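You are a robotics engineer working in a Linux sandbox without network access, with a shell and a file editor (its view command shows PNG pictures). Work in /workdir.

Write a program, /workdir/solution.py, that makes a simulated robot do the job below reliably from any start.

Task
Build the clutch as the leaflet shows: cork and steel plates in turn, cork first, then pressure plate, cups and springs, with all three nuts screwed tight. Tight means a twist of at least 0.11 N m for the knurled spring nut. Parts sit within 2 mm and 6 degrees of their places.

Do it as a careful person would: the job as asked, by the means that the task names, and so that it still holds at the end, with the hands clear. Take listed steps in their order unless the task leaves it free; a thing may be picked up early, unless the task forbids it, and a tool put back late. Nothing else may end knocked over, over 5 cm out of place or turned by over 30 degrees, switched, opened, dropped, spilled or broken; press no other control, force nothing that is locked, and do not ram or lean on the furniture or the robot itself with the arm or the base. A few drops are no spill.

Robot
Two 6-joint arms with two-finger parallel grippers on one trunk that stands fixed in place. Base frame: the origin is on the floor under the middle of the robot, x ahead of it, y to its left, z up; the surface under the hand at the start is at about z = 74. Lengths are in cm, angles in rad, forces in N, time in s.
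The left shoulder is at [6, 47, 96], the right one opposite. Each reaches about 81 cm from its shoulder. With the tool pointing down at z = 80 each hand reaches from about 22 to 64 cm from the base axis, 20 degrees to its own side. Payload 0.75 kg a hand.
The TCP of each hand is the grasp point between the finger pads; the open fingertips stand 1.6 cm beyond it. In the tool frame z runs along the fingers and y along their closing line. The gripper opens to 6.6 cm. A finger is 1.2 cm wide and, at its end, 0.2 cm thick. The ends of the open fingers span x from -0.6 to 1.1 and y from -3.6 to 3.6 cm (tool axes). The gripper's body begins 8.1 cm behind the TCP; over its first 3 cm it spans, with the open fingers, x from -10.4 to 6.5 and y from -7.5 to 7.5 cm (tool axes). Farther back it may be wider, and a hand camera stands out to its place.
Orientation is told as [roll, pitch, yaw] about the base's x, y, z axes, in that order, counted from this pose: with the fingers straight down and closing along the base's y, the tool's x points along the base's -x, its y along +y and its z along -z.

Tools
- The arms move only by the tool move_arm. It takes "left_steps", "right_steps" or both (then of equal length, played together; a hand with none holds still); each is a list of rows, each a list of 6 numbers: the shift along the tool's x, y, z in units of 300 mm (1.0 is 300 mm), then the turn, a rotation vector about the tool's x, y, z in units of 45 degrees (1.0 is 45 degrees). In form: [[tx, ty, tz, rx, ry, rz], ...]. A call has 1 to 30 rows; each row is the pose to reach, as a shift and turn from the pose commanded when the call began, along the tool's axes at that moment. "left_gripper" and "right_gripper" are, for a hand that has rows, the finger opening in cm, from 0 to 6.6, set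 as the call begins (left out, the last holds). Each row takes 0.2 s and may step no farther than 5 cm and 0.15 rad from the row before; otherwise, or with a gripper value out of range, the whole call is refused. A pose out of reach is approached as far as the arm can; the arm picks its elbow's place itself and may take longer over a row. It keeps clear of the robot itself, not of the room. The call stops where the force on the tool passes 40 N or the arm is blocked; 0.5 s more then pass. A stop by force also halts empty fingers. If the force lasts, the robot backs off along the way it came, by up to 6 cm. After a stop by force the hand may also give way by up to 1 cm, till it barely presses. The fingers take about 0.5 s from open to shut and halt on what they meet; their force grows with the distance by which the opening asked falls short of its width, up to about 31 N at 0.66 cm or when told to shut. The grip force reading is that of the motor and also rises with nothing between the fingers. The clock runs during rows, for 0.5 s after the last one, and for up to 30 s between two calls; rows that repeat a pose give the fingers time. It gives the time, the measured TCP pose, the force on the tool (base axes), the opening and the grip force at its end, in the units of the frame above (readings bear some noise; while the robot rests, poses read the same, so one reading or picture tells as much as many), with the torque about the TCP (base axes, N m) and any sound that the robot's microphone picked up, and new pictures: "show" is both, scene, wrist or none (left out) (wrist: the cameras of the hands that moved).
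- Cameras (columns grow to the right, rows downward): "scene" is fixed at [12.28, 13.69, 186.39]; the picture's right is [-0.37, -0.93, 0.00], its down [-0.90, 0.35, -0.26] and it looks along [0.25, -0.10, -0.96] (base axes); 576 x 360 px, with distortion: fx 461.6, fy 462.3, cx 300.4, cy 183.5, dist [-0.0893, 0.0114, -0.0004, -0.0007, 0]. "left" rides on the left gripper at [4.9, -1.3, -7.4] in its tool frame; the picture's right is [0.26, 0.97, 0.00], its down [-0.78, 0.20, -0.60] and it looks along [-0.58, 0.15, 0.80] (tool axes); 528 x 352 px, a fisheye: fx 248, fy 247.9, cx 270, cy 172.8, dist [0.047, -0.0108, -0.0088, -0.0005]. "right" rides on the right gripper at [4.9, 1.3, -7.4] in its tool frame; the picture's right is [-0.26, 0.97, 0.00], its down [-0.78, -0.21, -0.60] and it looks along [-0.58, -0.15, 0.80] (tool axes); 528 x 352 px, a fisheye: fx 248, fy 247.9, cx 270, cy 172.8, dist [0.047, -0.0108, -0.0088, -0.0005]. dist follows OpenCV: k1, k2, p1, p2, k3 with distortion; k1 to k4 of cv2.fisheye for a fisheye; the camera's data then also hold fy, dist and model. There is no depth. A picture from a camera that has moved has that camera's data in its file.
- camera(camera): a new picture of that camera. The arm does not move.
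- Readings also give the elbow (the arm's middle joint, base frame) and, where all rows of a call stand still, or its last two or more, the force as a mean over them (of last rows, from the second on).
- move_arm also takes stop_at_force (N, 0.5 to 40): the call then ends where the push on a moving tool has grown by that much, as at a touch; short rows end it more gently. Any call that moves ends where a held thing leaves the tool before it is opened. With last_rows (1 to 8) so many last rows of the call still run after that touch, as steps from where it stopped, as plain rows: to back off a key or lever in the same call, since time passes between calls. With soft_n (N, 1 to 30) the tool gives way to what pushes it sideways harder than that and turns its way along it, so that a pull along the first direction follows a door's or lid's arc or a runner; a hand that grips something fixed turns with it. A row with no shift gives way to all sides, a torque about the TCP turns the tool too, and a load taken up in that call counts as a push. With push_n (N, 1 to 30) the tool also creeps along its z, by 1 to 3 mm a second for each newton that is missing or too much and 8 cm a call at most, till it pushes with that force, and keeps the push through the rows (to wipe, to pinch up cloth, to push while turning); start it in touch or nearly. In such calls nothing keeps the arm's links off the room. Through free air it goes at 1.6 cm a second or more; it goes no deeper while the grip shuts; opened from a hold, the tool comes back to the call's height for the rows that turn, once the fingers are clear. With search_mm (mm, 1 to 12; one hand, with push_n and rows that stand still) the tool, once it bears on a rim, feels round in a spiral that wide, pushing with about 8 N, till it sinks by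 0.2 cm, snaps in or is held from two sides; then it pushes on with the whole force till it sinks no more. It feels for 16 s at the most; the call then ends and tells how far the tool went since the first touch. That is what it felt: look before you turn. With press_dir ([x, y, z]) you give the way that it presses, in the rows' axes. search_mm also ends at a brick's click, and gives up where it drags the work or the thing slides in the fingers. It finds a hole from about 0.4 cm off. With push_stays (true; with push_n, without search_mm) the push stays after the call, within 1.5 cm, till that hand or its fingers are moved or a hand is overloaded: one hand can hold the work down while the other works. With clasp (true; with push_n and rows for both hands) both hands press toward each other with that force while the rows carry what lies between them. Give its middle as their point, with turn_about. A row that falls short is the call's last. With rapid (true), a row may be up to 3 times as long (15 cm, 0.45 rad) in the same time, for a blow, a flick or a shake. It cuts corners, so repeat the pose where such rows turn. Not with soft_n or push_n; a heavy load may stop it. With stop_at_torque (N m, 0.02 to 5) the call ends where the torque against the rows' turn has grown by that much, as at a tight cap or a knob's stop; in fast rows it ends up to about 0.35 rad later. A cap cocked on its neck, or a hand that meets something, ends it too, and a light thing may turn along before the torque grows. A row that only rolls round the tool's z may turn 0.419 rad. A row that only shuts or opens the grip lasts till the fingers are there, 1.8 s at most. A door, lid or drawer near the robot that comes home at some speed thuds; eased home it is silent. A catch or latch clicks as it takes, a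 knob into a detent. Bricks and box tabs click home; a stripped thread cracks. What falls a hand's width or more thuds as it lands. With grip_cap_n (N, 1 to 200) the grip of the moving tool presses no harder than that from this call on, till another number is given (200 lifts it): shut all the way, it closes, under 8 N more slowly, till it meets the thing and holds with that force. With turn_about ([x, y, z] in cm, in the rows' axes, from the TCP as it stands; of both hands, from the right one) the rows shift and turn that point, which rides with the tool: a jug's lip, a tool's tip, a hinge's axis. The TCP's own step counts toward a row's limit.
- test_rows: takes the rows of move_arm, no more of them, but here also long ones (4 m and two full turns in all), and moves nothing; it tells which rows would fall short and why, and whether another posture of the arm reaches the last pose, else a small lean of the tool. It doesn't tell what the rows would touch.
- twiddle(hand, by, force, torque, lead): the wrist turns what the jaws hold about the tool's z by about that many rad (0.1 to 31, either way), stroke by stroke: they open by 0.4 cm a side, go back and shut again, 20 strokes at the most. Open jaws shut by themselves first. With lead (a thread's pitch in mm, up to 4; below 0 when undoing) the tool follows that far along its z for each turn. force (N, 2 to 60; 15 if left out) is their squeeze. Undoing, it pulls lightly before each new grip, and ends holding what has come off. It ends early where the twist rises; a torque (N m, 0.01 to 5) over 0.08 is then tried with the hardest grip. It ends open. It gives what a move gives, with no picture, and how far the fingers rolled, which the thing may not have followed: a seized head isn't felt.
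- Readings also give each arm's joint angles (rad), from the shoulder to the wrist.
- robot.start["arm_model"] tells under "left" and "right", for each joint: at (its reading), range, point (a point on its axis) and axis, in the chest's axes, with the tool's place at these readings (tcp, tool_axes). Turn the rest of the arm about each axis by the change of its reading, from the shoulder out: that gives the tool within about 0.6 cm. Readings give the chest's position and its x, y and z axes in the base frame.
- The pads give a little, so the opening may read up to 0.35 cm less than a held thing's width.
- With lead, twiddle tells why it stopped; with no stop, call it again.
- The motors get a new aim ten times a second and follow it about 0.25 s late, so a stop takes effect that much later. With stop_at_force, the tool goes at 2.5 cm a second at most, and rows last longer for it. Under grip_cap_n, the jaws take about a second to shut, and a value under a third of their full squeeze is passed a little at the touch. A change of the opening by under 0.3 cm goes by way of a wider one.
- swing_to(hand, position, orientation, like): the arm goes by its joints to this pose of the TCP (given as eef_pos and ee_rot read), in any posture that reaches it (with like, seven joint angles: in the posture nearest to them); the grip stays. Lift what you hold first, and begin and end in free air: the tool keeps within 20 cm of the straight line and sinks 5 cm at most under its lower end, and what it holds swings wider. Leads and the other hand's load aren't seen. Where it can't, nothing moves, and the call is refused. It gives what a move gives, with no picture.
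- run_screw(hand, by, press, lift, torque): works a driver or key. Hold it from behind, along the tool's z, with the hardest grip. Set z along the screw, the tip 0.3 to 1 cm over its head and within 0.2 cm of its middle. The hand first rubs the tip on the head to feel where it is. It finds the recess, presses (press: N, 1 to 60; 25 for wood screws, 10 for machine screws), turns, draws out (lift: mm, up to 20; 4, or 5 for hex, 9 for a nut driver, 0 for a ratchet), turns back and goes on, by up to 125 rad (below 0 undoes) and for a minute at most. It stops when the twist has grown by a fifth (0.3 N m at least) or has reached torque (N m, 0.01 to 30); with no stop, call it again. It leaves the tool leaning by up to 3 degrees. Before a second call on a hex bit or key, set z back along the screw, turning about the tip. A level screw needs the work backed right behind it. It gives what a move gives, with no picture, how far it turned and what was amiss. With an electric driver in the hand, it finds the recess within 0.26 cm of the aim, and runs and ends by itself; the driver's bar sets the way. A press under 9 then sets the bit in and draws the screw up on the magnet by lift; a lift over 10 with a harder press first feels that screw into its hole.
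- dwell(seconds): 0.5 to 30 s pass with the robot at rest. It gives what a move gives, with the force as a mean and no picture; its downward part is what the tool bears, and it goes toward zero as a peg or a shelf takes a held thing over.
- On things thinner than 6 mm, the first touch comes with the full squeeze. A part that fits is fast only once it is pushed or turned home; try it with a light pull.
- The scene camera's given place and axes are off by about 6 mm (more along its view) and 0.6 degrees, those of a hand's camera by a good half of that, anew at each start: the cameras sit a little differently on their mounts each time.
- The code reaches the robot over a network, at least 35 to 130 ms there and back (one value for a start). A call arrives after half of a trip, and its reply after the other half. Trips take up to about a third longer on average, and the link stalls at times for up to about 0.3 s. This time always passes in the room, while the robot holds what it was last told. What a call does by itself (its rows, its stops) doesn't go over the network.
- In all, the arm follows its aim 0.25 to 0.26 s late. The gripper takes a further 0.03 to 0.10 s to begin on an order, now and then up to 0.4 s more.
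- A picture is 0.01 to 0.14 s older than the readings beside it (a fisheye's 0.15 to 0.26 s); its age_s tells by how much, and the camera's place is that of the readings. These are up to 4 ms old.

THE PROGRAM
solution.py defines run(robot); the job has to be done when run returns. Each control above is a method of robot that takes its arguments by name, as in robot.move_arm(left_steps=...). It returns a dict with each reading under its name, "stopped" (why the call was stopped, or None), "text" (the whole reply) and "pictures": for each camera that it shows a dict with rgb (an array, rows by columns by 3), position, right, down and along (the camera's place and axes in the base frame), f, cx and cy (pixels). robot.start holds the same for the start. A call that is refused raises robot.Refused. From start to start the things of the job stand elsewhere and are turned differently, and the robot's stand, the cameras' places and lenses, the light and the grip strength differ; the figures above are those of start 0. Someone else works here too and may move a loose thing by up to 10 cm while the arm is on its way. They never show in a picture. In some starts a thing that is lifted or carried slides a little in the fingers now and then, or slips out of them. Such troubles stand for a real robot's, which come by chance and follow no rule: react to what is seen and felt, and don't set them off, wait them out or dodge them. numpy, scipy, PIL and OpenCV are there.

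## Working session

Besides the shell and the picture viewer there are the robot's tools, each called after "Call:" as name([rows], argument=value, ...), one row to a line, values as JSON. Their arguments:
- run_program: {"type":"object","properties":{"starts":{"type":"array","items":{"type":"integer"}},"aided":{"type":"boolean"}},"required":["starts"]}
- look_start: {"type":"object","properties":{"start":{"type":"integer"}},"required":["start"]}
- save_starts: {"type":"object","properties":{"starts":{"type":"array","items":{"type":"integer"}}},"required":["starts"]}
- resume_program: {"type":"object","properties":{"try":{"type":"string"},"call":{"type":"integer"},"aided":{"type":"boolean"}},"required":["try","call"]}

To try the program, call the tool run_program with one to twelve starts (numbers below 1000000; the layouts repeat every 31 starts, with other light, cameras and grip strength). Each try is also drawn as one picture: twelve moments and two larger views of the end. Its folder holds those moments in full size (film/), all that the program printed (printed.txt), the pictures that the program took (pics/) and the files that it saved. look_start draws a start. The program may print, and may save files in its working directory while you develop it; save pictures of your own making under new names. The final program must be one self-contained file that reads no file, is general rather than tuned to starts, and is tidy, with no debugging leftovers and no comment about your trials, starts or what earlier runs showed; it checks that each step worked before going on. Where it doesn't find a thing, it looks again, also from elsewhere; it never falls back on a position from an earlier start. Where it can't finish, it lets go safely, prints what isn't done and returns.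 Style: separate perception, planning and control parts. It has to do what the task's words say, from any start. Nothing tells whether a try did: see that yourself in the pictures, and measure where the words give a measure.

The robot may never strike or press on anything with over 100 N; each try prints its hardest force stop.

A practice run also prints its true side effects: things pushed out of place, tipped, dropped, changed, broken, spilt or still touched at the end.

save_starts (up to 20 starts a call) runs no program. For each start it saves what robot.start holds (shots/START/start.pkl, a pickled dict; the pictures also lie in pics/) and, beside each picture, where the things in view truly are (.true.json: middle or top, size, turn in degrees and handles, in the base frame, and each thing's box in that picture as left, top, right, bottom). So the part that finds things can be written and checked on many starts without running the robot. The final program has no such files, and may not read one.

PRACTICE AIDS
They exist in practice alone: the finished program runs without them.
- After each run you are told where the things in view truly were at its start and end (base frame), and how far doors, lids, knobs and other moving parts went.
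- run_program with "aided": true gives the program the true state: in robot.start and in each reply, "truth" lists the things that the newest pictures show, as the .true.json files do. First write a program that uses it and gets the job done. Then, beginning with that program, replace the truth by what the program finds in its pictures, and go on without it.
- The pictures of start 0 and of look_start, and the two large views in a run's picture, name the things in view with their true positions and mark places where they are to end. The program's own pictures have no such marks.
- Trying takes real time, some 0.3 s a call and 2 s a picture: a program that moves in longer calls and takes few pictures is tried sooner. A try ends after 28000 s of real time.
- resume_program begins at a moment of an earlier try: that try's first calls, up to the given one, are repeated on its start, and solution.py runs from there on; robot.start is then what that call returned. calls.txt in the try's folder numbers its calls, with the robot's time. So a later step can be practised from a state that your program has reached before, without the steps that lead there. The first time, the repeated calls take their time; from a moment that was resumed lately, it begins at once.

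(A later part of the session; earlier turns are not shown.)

```bash
cd /workdir; grep -E 'MOVE|SETBACK|DROP|IMPASSE|MAKE ROOM|FILLED|put miss|held' runs/032_start341/notes.txt | cut -c1-210 | awk -F'[][]' '$2>=440 && $2<=560'
```

```text
[446] held [ 0.05 -0.03  0.09  1.73  2.43  1.97] 0.43 65 gap 1.05 [48.27  8.82 85.05] yaw -38.6 lean 86.8 ('TRUE', [47.7, 9.1, 85.1], 34.0, 89)
[447] held [-0.    0.   -0.    0.21  0.09  0.22] 0.59 66 gap 1.06 [50.16  6.39 87.63] yaw -162.6 lean 0.5 ('TRUE', [49.7, 6.6, 87.7], -99.0, 3)
[449] held [0.02 0.01 0.01 0.15 0.11 0.16] 0.65 68 gap 1.06 [49.88  6.66 84.55] yaw -163.0 lean 0.4 ('TRUE', [49.4, 6.9, 84.6], -99.0, 3)
[452] held [-0.05 -0.01 -0.26 -0.54 -4.88 -0.65] 0.63 60 gap 1.06 [49.61  6.61 82.64] yaw -163.4 lean 5.4 ('TRUE', [49.4, 6.9, 82.6], -99.0, 1)
[461] FILLED spring
[461] MOVE nut 4.12 right 30 False [58.97 -7.43 74.77] yaw 0.0 lean 0.2
[464] SETBACK the nut is not where it was
[470] MOVE nut 9.08 left -90 False [46.23 -0.97 74.63] yaw 87.1 lean 90.0
[479] held [-0.1   0.04 -0.07  0.    0.63 -0.44] 0.56 61 gap 1.35 [46.28 -0.85 79.01] yaw -109.5 lean 89.1 ('TRUE', [45.9, -0.6, 78.9], 176.0, 90)
[480] held [ 0.   -0.   -0.01 -0.   -0.41 -0.05] 0.74 60 gap 1.35 [32.08  9.86 79.64] yaw -55.2 lean 91.0 ('TRUE', [31.7, 10.0, 79.7], -145.0, 91)
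[483] put miss [ 0.12 -0.2   0.1   0.  ]
[485] MOVE nut 6.61 left -90 False [31.58 10.13 74.67] yaw -54.3 lean 89.9
[492] held [-0.09  0.02 -0.05 -0.   -0.85 -0.01] 0.75 60 gap 1.33 [31.54 10.29 79.11] yaw -55.4 lean 90.0 ('TRUE', [31.1, 10.4, 79.1], -145.0, 90)
[493] held [-0.01  0.    0.01 -0.   -0.06  0.08] 0.75 60 gap 1.33 [37.93 15.54 79.2 ] yaw -44.8 lean 89.9 ('TRUE', [37.5, 15.7, 79.2], -134.0, 89)
[496] put miss [ 0.06 -0.05 -0.01 -0.  ]
[498] MOVE nut 6.66 left -90 False [37.88 15.54 74.66] yaw -45.0 lean 89.9
[505] held [ 0.    0.02 -0.04 -0.    0.06  0.7 ] 0.75 63 gap 1.37 [37.83 15.81 79.22] yaw -44.7 lean 89.5 ('TRUE', [37.4, 16.0, 79.2], -134.0, 90)
[506] held [ 0.01 -0.   -0.01  0.   -0.11 -0.04] 0.74 63 gap 1.37 [31.69  9.91 79.27] yaw -54.9 lean 89.9 ('TRUE', [31.3, 10.0, 79.3], -145.0, 90)
[508] put miss [ 0.02 -0.17 -0.1  -0.  ]
[510] MOVE nut 6.60 left -90 False [31.58 10.03 74.67] yaw -54.4 lean 89.9
[519] held [-0.03  0.03 -0.06  0.   -0.11  0.14] 0.73 63 gap 1.37 [31.44 10.31 79.12] yaw -55.3 lean 89.5 ('TRUE', [31.0, 10.5, 79.1], -145.0, 90)
[520] held [ 0.   -0.   -0.    0.   -0.04  0.  ] 0.74 63 gap 1.37 [37.91 15.23 79.31] yaw -44.9 lean 90.1 ('TRUE', [37.5, 15.4, 79.3], -135.0, 90)
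[523] put miss [ 0.   -0.09  0.06 -0.  ]
[525] MOVE nut 6.68 left -90 False [37.98 15.58 74.66] yaw -44.2 lean 90.0
[532] held [-0.05  0.03  0.02  0.   -0.39  0.88] 0.79 63 gap 1.38 [37.78 15.95 78.96] yaw -44.1 lean 89.5 ('TRUE', [37.3, 16.1, 79.0], -134.0, 89)
[533] held [ 0.    0.   -0.    0.   -0.03 -0.  ] 0.79 63 gap 1.38 [32.02  9.91 79.16] yaw -55.2 lean 90.0 ('TRUE', [31.6, 10.1, 79.2], -145.0, 90)
[536] put miss [ 0.11  0.07 -0.06 -0.  ]
[538] MOVE nut 6.64 left -90 False [31.46  9.81 74.67] yaw -54.2 lean 89.9
[546] held [-0.09  0.02 -0.03 -0.   -0.89 -0.17] 0.76 60 gap 1.36 [31.59  9.87 79.19] yaw -56.1 lean 90.5 ('TRUE', [31.2, 10.0, 79.2], -146.0, 90)
[547] held [ 0.   -0.    0.    0.    0.06 -0.02] 0.71 60 gap 1.36 [37.85 15.22 79.44] yaw -44.6 lean 90.2 ('TRUE', [37.4, 15.4, 79.4], -134.0, 90)
[550] put miss [-0.03 -0.04 -0.13  0.  ]
[552] MOVE nut 6.64 left -90 False [37.98 15.56 74.67] yaw -43.6 lean 89.9
[559] held [-0.02  0.03  0.    0.01 -0.51  0.94] 0.75 63 gap 1.37 [38.05 15.74 79.11] yaw -45.2 lean 90.3 ('TRUE', [37.6, 15.9, 79.2], -134.0, 90)
[560] held [ 0.    0.   -0.01  0.   -0.07  0.  ] 0.74 63 gap 1.37 [31.88  9.99 79.17] yaw -54.5 lean 90.0 ('TRUE', [31.4, 10.2, 79.2], -144.0, 90)
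```

```bash
cd /workdir; cat src/e_scene.py
```

```text
# --------------------------------------------------------------------------
# Perception: what is where
# --------------------------------------------------------------------------

def standing(place):
    return flat_pose(place[0, 3], place[1, 3], TABLE, yaw_of(place))


def of_kind(things, shape):
    return [thing for thing in things if thing.shape.name == shape.name]


class Scene:
    """The things on the table as they were last seen."""

    WORKPLACE = (-20, -49), (22, 49)

    def __init__(self, start):
        self.calibration = Calibration(start)
        self.trays, self.basket, self.leaflet, self.parts = {}, None, None, []
        self.leads, self.basket_lost, self.basket_dragged, self.seat_unchecked = [], False, np.zeros(3), False

    def middle(self):
        """The frame on the table between the two trays."""
        return blend(self.trays["left"].pose, self.trays["right"].pose, 0.5)

    def spot_tray(self, shot):
        """Looks for the tray on a hand's own side."""
        hand, side = shot.hand, SIDES[shot.hand]
        self.calibration.learn_mount(shot)
        if hand not in self.trays:
            picture = self.calibration.picture(shot)
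            fit = find_tray(picture, Tray(side), np.array([48, 10 + 32 * side, TABLE]), 22)
            if tray_merit(picture, Tray(side), fit) > 0.45:
                self.trays[hand] = Thing(Tray(side), standing(fit.pose))
                self.calibration.record(shot, picture, self.trays[hand], fit)
                self.calibration.solve(4)
        return hand in self.trays

    def spot_basket(self, picture, centre, reach):
        shape = self.basket.shape if self.basket else Basket()
        fit = find_basket(picture, shape, centre, reach, self.basket and yaw_of(self.basket.pose))
        note('basket', tell(fit.pose), merit(fit))
        if merit(fit) > 0.38:
            self.basket, self.basket_lost = Thing(shape, standing(fit.pose)), False
        return merit(fit) > 0.38

    def spot_leaflet(self, picture):
        fit = find_leaflet(picture, Leaflet(), self.middle() @ flat_pose(18, 0, 0))
        note('leaflet', tell(inverse(self.middle()) @ fit.pose), merit(fit))
        if merit(fit) > 0.4:
            self.leaflet = Thing(Leaflet(), standing(fit.pose))
        return merit(fit) > 0.4

    def calibrate(self, shot):
        """Betters the calibration by the fingertips, the trays and the basket in a shot."""
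        self.calibration.learn_mount(shot)
        picture = self.calibration.picture(shot)
        rough = sum(sighting.hand == shot.hand for sighting in self.calibration.sightings) < 4
        for thing in [*self.trays.values(), *filter(None, [self.basket])]:
            if picture.shows(picture.project(apply(thing.pose, thing.shape.edges(picture.eye_in(thing.pose))[0]))
                             ).mean() > 0.35:
                fit = nearby_fit(picture, thing.shape, thing.pose, doubt(1, 1, 2, 2))
                if rough and thing is not self.basket:
                    fit = max(fit, find_tray(picture, thing.shape, thing.pose[:3, 3], 5), key=merit)
                if merit(fit) > (0.4 if thing is self.basket else 0.55):
                    self.calibration.record(shot, picture, thing, fit)
        self.calibration.solve(3 if rough else 1)

    def missing(self, shape):
        """How many parts of a kind are neither in the basket nor known on the table."""
        return (len(of_kind(seats(self.basket.shape), shape))
                - len(of_kind(self.parts + self.basket.shape.mounted, shape)))

    def is_on_basket(self, part):
        """Whether a part lies on the basket, or may lean on it."""
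        return apart(part.pose, self.basket.pose) < Basket.wall_outer + part.shape.size * isinstance(part.shape, Plate)

    def under_gear(self, shape, place):
        """How far a part at a place reaches in under the basket's gear."""
        points = apply(inverse(self.basket.pose) @ place, arc(shape.size - 0.5, 0, 36)[0])
        return Basket.gear - np.hypot(*points[points[:, 2] < Basket.floor - 1, :2].T).min(initial=np.inf)

    def lose(self, part):
        """Keeps only a lead to a part that is not as it was thought to be; over the basket it may be in its seat."""
        if part in self.parts:
            self.parts.remove(part)
        self.leads.append(part)
        self.seat_unchecked |= self.is_on_basket(part)

    def lying_on(self, part):
        """The known parts that lie on a plate; heights are seen too roughly to put a ring over the pressure plate."""
        def lies_on(other):
            if isinstance(other.shape, Sleeve):
                return apart(other.pose, part.pose) < part.shape.outer and other.pose[2, 3] > part.pose[2, 3] + 0.3
            favour = 0.7 * (isinstance(other.shape, PressurePlate) - isinstance(part.shape, PressurePlate))
            return (apart(other.pose, part.pose) < part.shape.outer + other.shape.outer + 0.2
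                    and other.pose[2, 3] + favour > part.pose[2, 3])

        return [other for other in self.parts if isinstance(part.shape, Plate) and other is not part and lies_on(other)]

    def things(self):
        return [*self.trays.values(), *filter(None, (self.basket, self.leaflet)), *self.parts]

    def lid_is_on(self):
        """Whether the pressure plate is built in."""
        return self.basket is not None and bool(of_kind(self.basket.shape.mounted, PressurePlate))

    def support(self, points):
        """The height of the table, the tray or the built-in pressure plate under points."""
        heights = TABLE + Tray.top * np.any([box_distance(apply(inverse(tray.pose), points)[..., :2], *tray.shape.bounds()) < 0
                                             for tray in self.trays.values()], axis=0)
        if not self.lid_is_on():
            return heights
        inside = np.linalg.norm((points - self.basket.pose[:3, 3])[..., :2], axis=-1) < Basket.wall_inner
        return heights + inside * (TABLE + self.basket.shape.level - heights)

    def off_posts(self, points):
        """How far points lie beside the nearest of the basket's studs and its middle, where the knob stands."""
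        posts = np.r_[self.basket.shape.studs(), [(0, 0)]]
        return np.linalg.norm(apply(inverse(self.basket.pose), points)[..., None, :2] - posts, axis=-1).min(axis=-1)

    def uncovered(self, shot, things):
        """A shot as a picture less what some things cover."""
        picture = self.calibration.picture(shot)
        for thing in things:
            for hull in thing.shape.hulls():
                picture.hide(apply(thing.pose, hull), 1)
        return picture

    def is_new(self, shape, place):
        """Whether a part at a place would be another than the known, the built-in and those drawn on the leaflet."""
        if self.leaflet.shape.distance(apply(inverse(self.leaflet.pose), place[:3, 3])) < 0:
            return False
        if isinstance(shape, Plate):
            others = of_kind(self.parts, shape) + [self.basket] * bool(lean_of(place) < 12 * DEG)
            return all(apart(place, other.pose) > 2.5 for other in others) and self.under_gear(shape, place) < 2.5
        return self.off_posts(place[:3, 3]) > 0.8 and all(
            apart(place, other.pose) > 1.1 for other in self.parts if isinstance(other.shape, Sleeve))

    def suspect_plates(self, shots, shape, centre, reach, leaning=False):
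        """Places at which the shots seem to show a kind of plate, level or leaning, the likeliest first."""
        found, places = [], []
        for picture in map(self.calibration.picture, shots):
            if leaning:
                fits = find_leaning_plates(picture, shape, np.array([*centre[:2], TABLE + Basket.floor]), reach, 5)
            else:
                fits = [fit for level in (TABLE + 0.6, TABLE + Tray.rail_top + 0.3) for fit in find_plates(
                    picture, shape, np.array([*centre[:2], level]), reach, 4, doubt(0.5, 0.6, 4, 4))]
            found += [(merit(fit), fit.pose) for fit in fits if coloured_share(picture, shape, fit.pose) > 0.35]
        for score, place in sorted(found, key=first, reverse=True):
            if score > 0.25 and self.is_new(shape, place) and all(apart(place, other[1]) > 2.5 for other in places):
                places.append((score, place))
        return places

    def bare_slots(self, shape):
        """The places on the rails of a kind of plate's own tray at which no plate is known to lie."""
        tray, plates = self.trays[shape.side], [part for part in self.parts if isinstance(part.shape, Plate)]
        places = [tray.pose @ flat_pose(*slot, Tray.rail_top + shape.thick) for slot in tray.shape.slots()]
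        return [place for place in places if all(apart(place, plate.pose) > 4 for plate in plates)]

    def suspect_sleeves(self, shots, shapes, centre, reach):
        """For each of some kinds of small part, the places at which the shots seem to show one."""
        maps = []
        for shot in shots:
            picture = self.uncovered(shot, [self.basket, self.leaflet, *self.parts])
            view = FlatView(picture, np.array([*centre[:2], TABLE + Tray.top]), reach, 0.25)
            maps.append(view.blobs([shape.tint for shape in shapes]))
        beyond = box_distance(apply(inverse(self.middle()), view.points)[..., :2], *self.WORKPLACE)
        spots = np.concatenate([tray.shape.spots() @ tray.pose[:2, :2].T + tray.pose[:2, 3] for tray in self.trays.values()])
        off_spots = np.linalg.norm(view.points[..., None, :2] - spots, axis=-1).min(axis=-1)
        weights, suspects = np.interp(beyond, (0, 6, 14), (1, 0.5, 0)) * np.interp(off_spots, (0.6, 1.4), (0.6, 1)), []
        for kind in np.swapaxes(maps, 0, 1):
            scores = cv2.GaussianBlur(median_of(kind), (0, 0), 1) * weights.astype(np.float32)
            suspects.append([(scores[cell], flat_pose(*view.points[cell]))
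                             for cell in peaks_of(scores, 5, 8) if scores[cell] > 0.06])
        return suspects

    def suspects_on_lid(self, shots, shape):
        """The places on the built-in pressure plate at which the shots seem to show a loose small part of a kind."""
        if not self.lid_is_on():
            return []
        basket, maps = self.basket, []
        centre = apply(basket.pose, (basket.shape.level + 0.7) * UP)
        alike = [Thing(shape, basket.pose @ part.pose) for part in of_kind(basket.shape.mounted, shape)]
        for shot in shots:
            view = FlatView(self.uncovered(shot, alike), centre, Basket.wall_outer, 0.25)
            maps.append(np.where(view.clear, likeness(tones_of(view.colour), shape.tint) > 0.85, np.nan))
        inside = np.linalg.norm(view.points - centre, axis=-1) < Basket.wall_inner - 0.4
        scores = 0.4 * cv2.GaussianBlur(inside * median_of(np.array(maps)), (0, 0), 0.45 / view.pitch)
        return [(scores[cell], flat_pose(*view.points[cell])) for cell in peaks_of(scores, 5, 6)
                if scores[cell] > 0.07 and self.off_posts(view.points[cell]) > 0.8]

    def identify(self, picture, shape, place):
        """The pose of a part that seems to be near a place, or None if it is not there."""
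        if isinstance(shape, Plate):
            prior = doubt(0.5, 0.5, 3, 4)
            fits = [nearby_fit(picture, shape, place, prior, reach) for reach in (0.3, 1.0)]
            fits += find_plates(picture, shape, place[:3, 3], 1.5, 2, prior)
            fit = best_turned(picture, shape, max(fits, key=merit), prior)
            expected = any(apart(fit.pose, slot) < 1 for slot in self.bare_slots(shape))
        else:
            expected = False
            levels = {self.support(place[:3, 3] + 1.5 * heading(k * np.pi / 2)) for k in range(4)}
            fit = find_sleeve(picture, shape, [picture.on_level(picture.project(place[:3, 3]), level + 1) - UP
                                               for level in levels], self.support)
        note('identify', shape.name, tell(fit.pose), '%.2f %d' % (fit.support, fit.count), true_near(shape, fit.pose))
        return fit.pose if is_there(picture, shape, fit, expected) else None

    def local_fit(self, picture, shape, last, reach):
        """Fits a loose part within reach of its last place."""
        if isinstance(shape, Plate):
            prior = doubt(0.5, 0.2, 1.5, 4)
            return best_turned(picture, shape, nearby_fit(picture, shape, last, prior, reach), prior)
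        height = self.support(last[:3, 3]) + (shape.rests()[-1][2, 3] if is_lying(last) else shape.top)
        guess = raised(last, height - last[2, 3]) if abs(height - last[2, 3]) < 0.5 else last
        return resting_fit(picture, shape, best_slid(picture, shape, guess, reach, 0.1)[1])

    def refit(self, picture, part, reach):
        """The pose of a part within reach of its last place, or None if it is not there."""
        fit = self.local_fit(picture, part.shape, part.pose, reach)
        note('sight', part.shape.name, tell(fit.pose), '%.2f %d' % (fit.support, fit.count), fit.pose[:3, 3] - part.pose[:3, 3], true_near(part.shape, fit.pose))
        return fit.pose if is_there(picture, part.shape, fit, expected=True) else None

    def agreed_pose(self, pictures, shape, places):
        """Of the poses that some pictures gave for a small part, the one that they bear out best; None if only one does."""
        fits = [[self.local_fit(picture, shape, place, 0.5) for picture in pictures] for place in places]
        best = np.argmax([0.1 * sum(place[:3, 2] @ other[:3, 2] > 0.9 for other in places)
                          + sum(likelihood(picture, shape, fit) for picture, fit in zip(pictures, row))
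                          for place, row in zip(places, fits)])
        witnesses = sum(is_there(picture, shape, fit, expected=True) for picture, fit in zip(pictures, fits[best]))
        return places[best] if witnesses >= min(2, len(pictures)) else None

    def refit_held(self, picture, tool, shape, held, firm):
        """Fits a part in the fingers anew; if it was `firm` there, only clear signs show that it has slid."""
        spreads = np.array([0.25, 0.06, 0.2, 1.5 * DEG, 3 * DEG, 1.5 * DEG])
        prior, passes = in_axes(np.diag(spreads ** -2), held[:3, :3]), (2, 1.5, 1, 0.8, 0.7)
        steps = np.arange(-0.5, 0.51, 0.1)
        poses = np.array([tool @ pose(None, (x, 0, z)) @ held for x in steps for z in steps[1::2]])
        start = poses[np.argmax(edge_scores(picture, shape, poses, 1.5))]
        loose = best_turned(picture, shape, fit_shape(picture, shape, tool @ held, prior, passes, start), prior)
        if not firm:
            return loose
        tight = fit_shape(picture, shape, tool @ held, 12 * prior, passes[2:])
        return loose if loose.support > tight.support + 0.07 else tight

    def refit_basket(self, picture, screens=(), settled=False):
        """Fits the basket anew, and tells whether it is there; if `settled` it was just seen from about here."""
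        basket = self.basket
        shape = Screened(basket.shape, basket.pose, screens, picture.camera)
        if settled:
            fit = fit_shape(picture, shape, basket.pose, doubt(0.08, 0.08, 0.3, 0.4), (1.5, 1, 0.8, 0.7))
        else:
            fit = nearby_fit(picture, shape, basket.pose, doubt(0.3, 0.2, 0.5, 1))
        if not settled and fit.support < 0.45:
            poses = slid(basket.pose, 1.6, 0.2, np.arange(-10, 11, 2.5) * DEG)
            wide = nearby_fit(picture, shape, poses[np.argmax(edge_scores(picture, shape, poses, 2))], doubt(0.3, 0.2, 0.5, 2), 0.3)
            fit = wide if merit(wide) > merit(fit) + 0.04 else fit
        note('  basket', '%.2f %d' % (fit.support, fit.count), tell(fit.pose), true_near(Basket, fit.pose))
        if fit.support > 0.36 and fit.count > 25:
            basket.pose = fit.pose
        return basket.pose is fit.pose

    def seat_fit(self, picture, seat):
        """The pose in the basket's frame of a part at or over its seat, level or tipped; None if it is not there."""
        shape, frame = seat.shape, self.basket.pose
        if isinstance(shape, Spring):
            places = [raised(seat.pose, rise) for rise in (0, Cup.length - Cup.floor)]
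            seated, hanging = (coils_round(picture, shape, frame @ place) for place in places)
            return places[int(hanging)] if seated else None
        if isinstance(shape, Plate):
            hub, wall = (max(top + shape.thick - seat.pose[2, 3], 0.35) for top in (Basket.hub_top, Basket.wall_top))
            tipped = [(0.63 * hub, hub / 7.8)] if isinstance(shape, SteelPlate) else [(0.5 * wall, wall / 10.3)]
            guesses = [raised(seat.pose, rise) for rise in (0, hub, wall)] + [
                raised(pose(turn(tilt * heading(k * np.pi / 3))) @ pose(seat.pose[:3, :3]), seat.pose[2, 3] + rise)
                for k in range(6) for rise, tilt in tipped + [((hub + wall) / 2, (wall - hub) / 8.3)]]
            astray = find_plates(picture, shape, apply(frame, (0, 0, Basket.wall_top)), 2.5, 2, doubt(0.4, 0.5, 6, 4))
            guesses += [inverse(frame) @ fit.pose for fit in astray if apart(fit.pose, frame) < 3]
            prior = doubt(0.2, 0.2, 2, 3)
        else:
            guesses = [raised(seat.pose, rise) for rise in ((-0.9, -0.6, -0.3) if isinstance(shape, Nut) else np.arange(0, 4.1, 0.4))]
            prior = doubt(0.1, 0.3, 2, 1)
        fits = [screened_fit(picture, shape, frame @ guess, prior, [self.basket]) for guess in guesses]
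        note('  seat fits', np.array([merit(fit) for fit in fits]))
        fit = best_turned(picture, shape, max(fits, key=merit), prior, [self.basket])
        note('  seat fit', tell(inverse(frame) @ fit.pose), '%.2f %d' % (fit.support, fit.count))
        return inverse(frame) @ fit.pose if is_mounted(picture, shape, fit, self.basket) else None
```

```bash
cd /workdir; grep -E 'MOVE|SETBACK|DROP|IMPASSE|MAKE ROOM|FILLED|ASIDE' runs/032_start341/notes.txt | cut -c1-180 | awk -F'[][]' '$2<=440 || $2>=770'
```

```text
[39] MOVE pressure plate 1.98 right 42 True [ 46.74 -23.83  76.32] yaw -58.0 lean 7.8
[60] FILLED pressure plate
[60] MOVE spring cup 0.29 left 12 True [32.43  2.54 75.08] yaw 0.0 lean 0.1
[69] DROPPING spring cup 2 [51.38  9.62 87.18]
[71] DROPPED [([50.2, 13.0, 81.2], 90)]
[71] SETBACK a part slipped out of the fingers
[76] MOVE spring cup 1.72 left 30 True [50.59 12.75 81.3 ] yaw 71.8 lean 82.2
[98] FILLED spring cup
[98] MOVE spring cup 0.02 left 0 True [27.53 26.19 75.05] yaw -0.0 lean 0.0
[107] DROPPING spring cup 1 [43.68 14.29 86.54]
[109] DROPPED [([39.0, 14.3, 75.0], 180), ([52.5, 8.7, 79.6], 0), ([29.3, 14.8, 75.0], 0)]
[109] SETBACK a part slipped out of the fingers
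[114] MOVE spring cup 0.02 left 0 True [29.68 14.7  75.05] yaw -0.0 lean 0.1
[132] FILLED spring cup
[132] MOVE spring cup inf None None True [39.44 14.11 75.  ] yaw -116.1 lean 179.9
[132] MAKE ROOM None
[132] SETBACK the spring cup cannot be taken from where it seems to lie
[149] MOVE spring cup 3.07 left 42 True [42.03 36.51 76.23] yaw 33.6 lean 82.0
[157] SETBACK the fingers missed the spring cup
[171] MOVE spring cup 4.44 left 36 True [37.65 38.01 76.38] yaw -96.3 lean 82.2
[173] SETBACK the spring cup is not where it was
[197] MOVE spring cup 0.34 left 12 True [48.87 10.17 81.38] yaw 0.0 lean 0.0
[204] SETBACK the fingers missed the spring cup
[217] SETBACK no spring cup is in its place
[235] MOVE spring cup 5.78 left 42 True [48.64 29.38 76.28] yaw 51.5 lean 82.1
[244] SETBACK the fingers missed the spring cup
[254] MOVE spring cup 0.32 left 12 True [52.21  8.44 81.34] yaw 0.0 lean 0.1
[261] SETBACK the fingers missed the spring cup
[277] SETBACK no spring cup is in its place
[287] MOVE spring cup 5.94 left -48 True [48.65 28.76 76.26] yaw 43.6 lean 82.1
[288] SETBACK the spring cup is not where it was
[295] MOVE spring cup inf None None True [39.33 14.11 74.97] yaw -13.8 lean 179.9
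[295] MAKE ROOM None
[295] SETBACK the spring cup cannot be taken from where it seems to lie
[310] MOVE spring cup 0.38 left 12 True [48.86 10.11 81.37] yaw 0.0 lean 0.1
[319] SETBACK the fingers missed the spring cup
[319] IMPASSE the fingers missed the spring cup
[320] MOVE spring 0.33 left 12 True [35.08  6.03 75.49] yaw 0.0 lean 0.1
[329] DROPPING spring 2 [51.73  8.18 87.43]
[331] DROPPED [([57.9, 20.2, 75.5], 0), ([51.3, 5.3, 81.1], 90)]
[331] SETBACK a part slipped out of the fingers
[337] MOVE spring 3.38 left 48 True [51.7   5.01 80.94] yaw 153.2 lean 90.0
[362] FILLED spring
[362] MOVE spring 0.02 left 0 True [32.62 20.5  75.49] yaw 0.0 lean 0.1
[369] DROPPING spring 0 [32.66 20.34 79.99]
[371] DROPPED [([32.1, 20.5, 75.4], 52)]
[371] SETBACK a part slipped out of the fingers
[376] MOVE spring 0.28 left 12 True [58.42 19.9  75.45] yaw -0.0 lean 0.0
[394] FILLED spring
[394] MOVE spring 3.00 left 48 True [32.45 20.72 74.52] yaw 89.3 lean 90.0
[402] DROPPING spring 2 [49.16  5.84 87.63]
[404] DROPPED [([48.8, 8.7, 81.0], 90), ([49.3, 10.4, 80.2], 0), ([52.5, 8.7, 80.2], 180)]
[404] SETBACK a part slipped out of the fingers
[415] MOVE spring 3.27 left 48 True [49.    9.87 80.94] yaw 45.0 lean 90.0
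[428] SETBACK the fingers missed the spring
[433] MOVE spring 7.13 left -48 True [48.92  9.05 81.03] yaw 130.7 lean 89.9
[773] MOVE nut 8.47 right 54 False [27.9  -1.96 74.69] yaw 64.7 lean 90.0
[792] MOVE nut 0.45 left 12 True [37.18  3.72 75.  ] yaw 15.0 lean 0.1
[802] DROPPING nut 2 [52.15  8.34 86.75]
[804] DROPPED []
[804] SETBACK a part slipped out of the fingers
[812] SETBACK no nut is in its place
[819] MOVE nut 0.44 left 12 True [39.26  1.6  74.87] yaw 0.0 lean 0.2
[842] FILLED nut
[842] MOVE nut 10.93 right 90 False [58.82 -7.13 74.6 ] yaw -2.7 lean 90.2
[862] MOVE nut 6.47 right -90 False [ 41.82 -20.96  76.1 ] yaw 34.2 lean 90.0
[875] MOVE nut 6.47 right -90 False [27.41 -7.99 74.74] yaw 61.5 lean 90.0
[887] MOVE nut 6.47 right -90 False [ 41.59 -21.    76.14] yaw 36.6 lean 90.0
[901] MOVE nut 6.47 right -90 False [27.48 -7.94 74.77] yaw 61.2 lean 90.0
```

```bash
cd /workdir; cat src/n_fit.py src/o_nut.py
```

```text
# --------------------------------------------------------------------------
# Control: putting a part into the basket
# --------------------------------------------------------------------------

class Fitter:
    """Brings the held part to its seat, by what the hand's camera sees of the part and the basket."""

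    SPIRAL = np.r_[0, np.linspace(0.2, 0.55, 20), 0.4, 0.3, 0.15, 0, 0]
    OVER_STUDS, OVER_WALL = Basket.stud_top + 0.7, Basket.wall_top + 0.55

    def __init__(self, worker):
        self.worker, self.scene, self.planner = worker, worker.scene, worker.planner

    def over_seat(self, seat, height=None):
        """The tool's pose for letting the held part go, or with the part's lowest point at another height over that."""
        load = self.worker.load
        place = self.planner.release(seat, load.true_hold())
        if height is not None:
            place = raised(place, height - apply(place, load.shape.extent())[:, 2].min())
        return self.scene.basket.pose @ place @ inverse(load.held)

    def check_aim(self, settled):
        load = self.worker.load
        seen = self.scene.refit_basket(self.worker.check_load(), [load.part], settled)
        note('  in basket', tell(inverse(self.scene.basket.pose) @ load.part.pose))
        return seen

    def line_up(self, seat, height, settled, known=True):
        """Takes the held part to a height, and centres it there; unless the basket's place is `known`, it must be seen."""
        arm, load = self.worker.arm, self.worker.load
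        arm.edge(self.over_seat(seat, height), load.foot(), rest=1, show="wrist")
        if not self.check_aim(settled) and not known:
            self.scene.basket_lost = True
            raise Setback("the basket is not where it was")
        arm.settle(self.over_seat(seat, height), load.foot(), 0.1, 3)
        note('lined', arm.miss(self.over_seat(seat, height), load.foot()))

    def bring(self, seat):
        """Brings the held part to just over the studs, and gives its seat in the turn in which it is to go down."""
        worker = self.worker
        turned = self.planner.in_basket(worker.arm.hand, worker.load.true_hold(), seat)[1]
        if turned is None:
            raise Setback("the %s does not fit in as it is held" % seat.shape.name)
        self.planner.attempt = self.over_seat(turned, 12.0)
        worker.go(self.over_seat(turned, 12.0), **SEE)
        seen = self.check_aim(False)
        worker.arm.glide(self.over_seat(turned, 10.2), 1.0)
        self.line_up(turned, self.OVER_STUDS, False, seen)
        return turned

    def back_off(self, seat, above):
        """Lifts a held part that did not go in, and aims it anew."""
        self.worker.arm.glide(self.over_seat(seat, above + 1.0), 0.7, **SEE)
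        self.worker.check_load(firm=False)
        inside = above < self.OVER_STUDS
        self.line_up(seat, above, inside, inside)

    def feel_in(self, tool):
        """Presses the held part lightly on what it has met, and moves it in a spiral about its place."""
        arm, foot = self.worker.arm, self.worker.load.foot()
        arm.stir(tool, foot, [(-arm.miss(tool, foot)[2] - 0.6) * UP] * len(self.SPIRAL), self.SPIRAL)
        note('felt in', arm.miss(tool, foot))

    def work_down(self, seat, above, height=None):
        """Lowers the held part past an edge, on which it may catch."""
        arm, load = self.worker.arm, self.worker.load
        for count in range(4):
            if count:
                self.back_off(seat, above)
            tool = self.over_seat(seat, height)
            if not arm.descend(tool, load.foot()):
                self.feel_in(tool)
                if not arm.descend(tool, load.foot()):
                    continue
            note('lowered', arm.miss(tool, load.foot()))
            return
        raise Setback("the %s does not go down" % load.shape.name)

    def insert(self, seat):
        seat = self.bring(seat)
        if isinstance(seat.shape, Sleeve):
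            self.work_down(seat, self.OVER_STUDS, self.OVER_WALL + 0.1)
        self.line_up(seat, self.OVER_WALL, True)
        self.work_down(seat, self.OVER_WALL)
        if isinstance(seat.shape, SteelPlate):
            self.hook(self.over_seat(seat))
        self.leave(Planner.HOVER)

    def hook(self, tool):
        """Draws the dipped side of a held steel plate against the hub, which gives the other side room to fall."""
        arm, load = self.worker.arm, self.worker.load
        outward = unit((apply(tool, load.hold.pinch) - apply(tool, load.foot())) * (1, 1, 0))
        arm.edge(shifted(tool, 0.38 * outward - arm.miss(tool, load.hold.pinch)[2] * UP), load.hold.pinch, rest=1)
        note('hooked', arm.miss(tool, load.hold.pinch), outward)

    def leave(self, height):
        """Lets the held part go in the basket."""
        self.scene.seat_unchecked = True
        self.worker.let_go()
        self.worker.rise(height)

    def find_in_seat(self, seat, picture):
        """The pose in the basket of the part at a seat, or None if it is not seen; and whether it sits right."""
        scene = self.scene
        if not picture:
            return None, False
        scene.refit_basket(picture, [Thing(seat.shape, scene.basket.pose @ seat.pose)])
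        place = scene.seat_fit(picture, seat)
        if place is None:
            note('LAID', seat.shape.name, 'not seen')
            return None, False
        hang = place[2, 3] - seat.pose[2, 3] + 0.75 * seat.shape.size * np.sin(lean_of(place))
        note('LAID', seat.shape.name, 'hang %.2f' % hang, tell(place), 'want', tell(seat.pose), true_near(seat.shape, scene.basket.pose @ place), true_near(Basket, scene.basket.pose))
        return place, hang < seat.shape.most_hang

    def ease_in(self, seat, place, depth):
        """Sets the shut fingers on the highest side of a part that hangs; they sink to a depth, stir it and turn it.

        On a steel plate they also draw outward, since its inner edge is what hangs on the hub.
        """
        worker, frame, shape = self.worker, self.scene.basket.pose, seat.shape
        radius, drift, circle = (4.1, 0.5, 0.3) if isinstance(shape, SteelPlate) else (shape.touch_radius, 0.0, 0.45)
        bearing = np.arctan2(-place[1, 2], -place[0, 2])
        twist = wrap(yaw_of(seat.pose) - yaw_of(place), 2 * np.pi / shape.symmetry) if shape.symmetry else 0.0
        point = place[:3, 3] + radius * (heading(bearing) + np.tan(lean_of(place)) * UP) + shape.top * isinstance(shape, Sleeve) * UP
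        hand, tool = self.planner.touch(point)
        worker.use(hand)
        worker.go(raised(tool, Planner.HOVER), gap=0, **SEE)
        self.scene.refit_basket(worker.picture(), [Thing(shape, frame @ place)])
        arm, tool = worker.arm, self.scene.basket.pose @ inverse(frame) @ tool
        arm.glide(raised(tool, 1.6), 1.0)
        arm.descend(raised(tool, 0.4), TIP)
        rows, bearing = np.arange(52), bearing + yaw_of(frame)
        shifts = [(radius + outward) * heading(bearing + angle) - radius * heading(bearing) + height * UP
                  for angle, outward, height in zip(np.interp(rows, (20, 48), (0, 1.2 * twist)),
                                                    np.interp(rows, (14, 48), (0, drift)),
                                                    np.interp(rows, (0, 24, 51), (0.3, 0.1 - depth, -depth)))]
        arm.stir(tool, TIP, shifts, np.full(len(rows), circle))
        note('eased twist %.0f' % (twist / DEG), arm.miss(tool, TIP))
        worker.rise()

    def check_seat(self, seat, picture):
        """Makes sure that a seat is filled; a part that hangs over it is eased in, or left to be taken again."""
        scene, shape, eased, unseen = self.scene, seat.shape, 0, 0
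        if self.find_in_seat(seat, picture)[1]:
            return
        for spin in (0, 1.3, -1.3) * 3:
            place, sits = self.find_in_seat(
                seat, self.worker.look(apply(scene.basket.pose, seat.pose[:3, 3]), shape.close_look, spin, 0.35))
            if sits:
                return
            unseen = unseen + 1 if place is None else 0
            if unseen == 3:
                scene.leads.append(Thing(shape, scene.basket.pose))
                scene.seat_unchecked = False
                raise Setback("no %s is in its place" % shape.name)
            if place is not None:
                part = Thing(shape, scene.basket.pose @ place)
                if (eased >= 2 or apart(place, seat.pose) > 0.6) and self.planner.grasps(part, part.pose):
                    scene.parts.append(part)
                    scene.seat_unchecked = False
                    raise Setback("the %s hangs over its place" % shape.name)
                self.ease_in(seat, place, min(0.45 + 0.15 * eased, 0.8))
                eased += 1
        raise Impasse("the %s does not sit in its place" % shape.name)


# --------------------------------------------------------------------------
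# Control: screwing a nut on
# --------------------------------------------------------------------------

class NutRunner:
    """Starts a nut on its stud, runs it down by long rolls of the wrist and pulls it tight."""

    OPEN, LIFT = 2.6, 1.3
    TIGHT, PULL, AFTER_PULL = 0.112, 0.9, 0.4
    FREE_TURNS, TIGHT_TURNS, MOST_TURNS = 5.9, 7.2, 10

    def __init__(self, fitter):
        self.fitter, self.worker, self.scene, self.planner = fitter, fitter.worker, fitter.scene, fitter.planner
        self.turns = 0.0

    def catch(self, seat):
        """Stirs the held nut onto its stud and turns it; the thread has caught if the nut cannot be lifted then."""
        arm, foot = self.worker.arm, self.worker.load.foot()
        tool = self.fitter.over_seat(seat, Basket.stud_top - 0.3)
        arm.descend(tool, foot)
        note('nut down', arm.miss(tool, foot))
        self.fitter.feel_in(tool)
        arm.swivel(Planner.FIRST_TURN, foot, 0.5)
        arm.heed_block()
        beside, tool = arm.miss(tool, foot)[2] > 0.75, arm.tool()
        note('nut turned', arm.miss(self.fitter.over_seat(seat, Basket.stud_top), foot), arm.torque)
        arm.glide(raised(tool, self.LIFT), 0.4, rest=1)
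        note('nut lifted', arm.miss(tool, foot))
        if arm.miss(tool, foot)[2] < -0.5 * self.LIFT:
            return False
        arm.heed_block()
        arm.glide(tool)
        return not beside

    def start(self, seat):
        """Gets the held nut onto the thread of its stud."""
        fitter, self.turns = self.fitter, 0.0
        seat = fitter.bring(seat)
        for count in range(5):
            if count:
                fitter.back_off(seat, fitter.OVER_STUDS)
            if self.catch(seat):
                return fitter.leave(3.0)
        self.scene.basket_lost = True
        raise Setback("the nut's thread did not catch")

    def take_hold(self, seat, sweep, angle):
        """Shuts the fingers on the nut, with the wrist rolled by an angle from the middle of its stroke."""
        worker, arm = self.worker, self.worker.arm

        def goal():
            return rolled(self.planner.nut_grip(arm.hand, seat, sweep), NUT_PINCH, angle)

        if np.linalg.norm(arm.miss(goal(), NUT_PINCH)[:3]) > 1.2:
            worker.go(raised(goal(), 3.0), gap=self.OPEN, **SEE)
        else:
            arm.grip(self.OPEN)
            arm.roll(arm.joints_for(goal())[5] - arm.joints[5], NUT_PINCH, show="wrist")
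        note('  back', arm.miss(goal(), NUT_PINCH), true_near(Nut, self.scene.basket.pose @ seat.pose), true_near(Basket, self.scene.basket.pose))
        nut = Thing(seat.shape, self.scene.basket.pose @ seat.pose)
        if not self.scene.refit_basket(worker.picture(), [nut]) and arm.miss(goal(), NUT_PINCH)[2] < -1.2:
            self.scene.basket_lost = True
            raise Setback("the basket is not where it was")
        tool = goal()
        if arm.miss(tool, NUT_PINCH)[2] < -2:
            arm.glide(raised(tool, 1.8), 1.0)
            arm.settle(tool, NUT_PINCH, 0.15, 2)
        elif arm.tool()[:3, 2] @ tool[:3, 2] < np.cos(2.5 * DEG):
            arm.glide(tool, 1.0)
        for _ in range(2):
            if abs(arm.miss(tool, NUT_PINCH)[2]) > 0.25:
                arm.edge(tool, NUT_PINCH, 0.5)
        arm.settle(tool, NUT_PINCH, 0.12, 2)
        arm.grip(0)
        note('  hold', arm.miss(tool, NUT_PINCH), 'gap', arm.gap, 'lean %.0f' % (180 - lean_of(tool) / DEG))
        if not 1.1 < arm.gap < 1.95:
            raise Setback("the fingers missed the nut on its stud")

    def spin(self, seat, most):
        """One long stroke of the wrist alone; gives its angle."""
        arm = self.worker.arm
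        half = min(self.planner.nut_stroke(arm.hand, seat), most / 2)
        self.take_hold(seat, 0.0, -half)
        before = arm.joints[5]
        with suppress(Slip):
            arm.roll(2 * half, NUT_PINCH)
        note('spin %.2f of %.2f' % (arm.joints[5] - before, 2 * half), arm.reply['stopped'], arm.torque, arm.gap)
        return arm.joints[5] - before

    def pull(self, seat):
        """One short stroke truly about the stud, on till the pads slip; tells whether the twist was enough."""
        arm = self.worker.arm
        self.take_hold(seat, -(self.PULL + self.AFTER_PULL) / 2, 0.0)
        before = yaw_of(arm.tool() @ pose(DOWNWARD))
        tight = False
        with suppress(Slip):
            arm.swivel(self.PULL, NUT_PINCH, stop_at_torque=self.TIGHT)
            tight = bool(arm.reply["stopped"]) or arm.torque[2] > self.TIGHT
            note('pull %.2f' % wrap(before - yaw_of(arm.tool() @ pose(DOWNWARD))), bool(arm.reply['stopped']), arm.torque, arm.gap)
            arm.swivel(self.AFTER_PULL, NUT_PINCH)
            tight = tight or arm.torque[2] > self.TIGHT
            note('after', arm.torque, arm.gap)
        return tight

    def enough_turns(self):
        return self.TIGHT_TURNS + np.interp(self.worker.arm.squeeze, (20, 30), (1.6, 0))

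    def tighten(self, seat):
        """Turns a started nut till it was felt to be tight three times; tells whether it was.

        Each stroke in which the pads slip still takes the nut a little farther, so a weak grip gets more of them.
        """
        worker, tight = self.worker, 0
        worker.use(self.planner.nut_hand(seat))
        try:
            while self.turns < self.FREE_TURNS - 0.1:
                self.turns += self.spin(seat, 2 * np.pi * (self.FREE_TURNS - self.turns)) / (2 * np.pi)
                note('turns %.2f' % self.turns)
            while self.turns < (self.enough_turns() if tight >= 3 else self.MOST_TURNS):
                tight = tight + 1 if self.pull(seat) else max(tight - 0.5, 0)
                self.turns += (self.PULL + self.AFTER_PULL) / (2 * np.pi)
                note('turns %.2f' % self.turns, tight)
        finally:
            worker.arm.grip(self.OPEN)
            worker.rise()
        note('NUT DONE', true_near(Nut, self.scene.basket.pose @ seat.pose), true_near(Basket, self.scene.basket.pose))
        return tight >= 3
```

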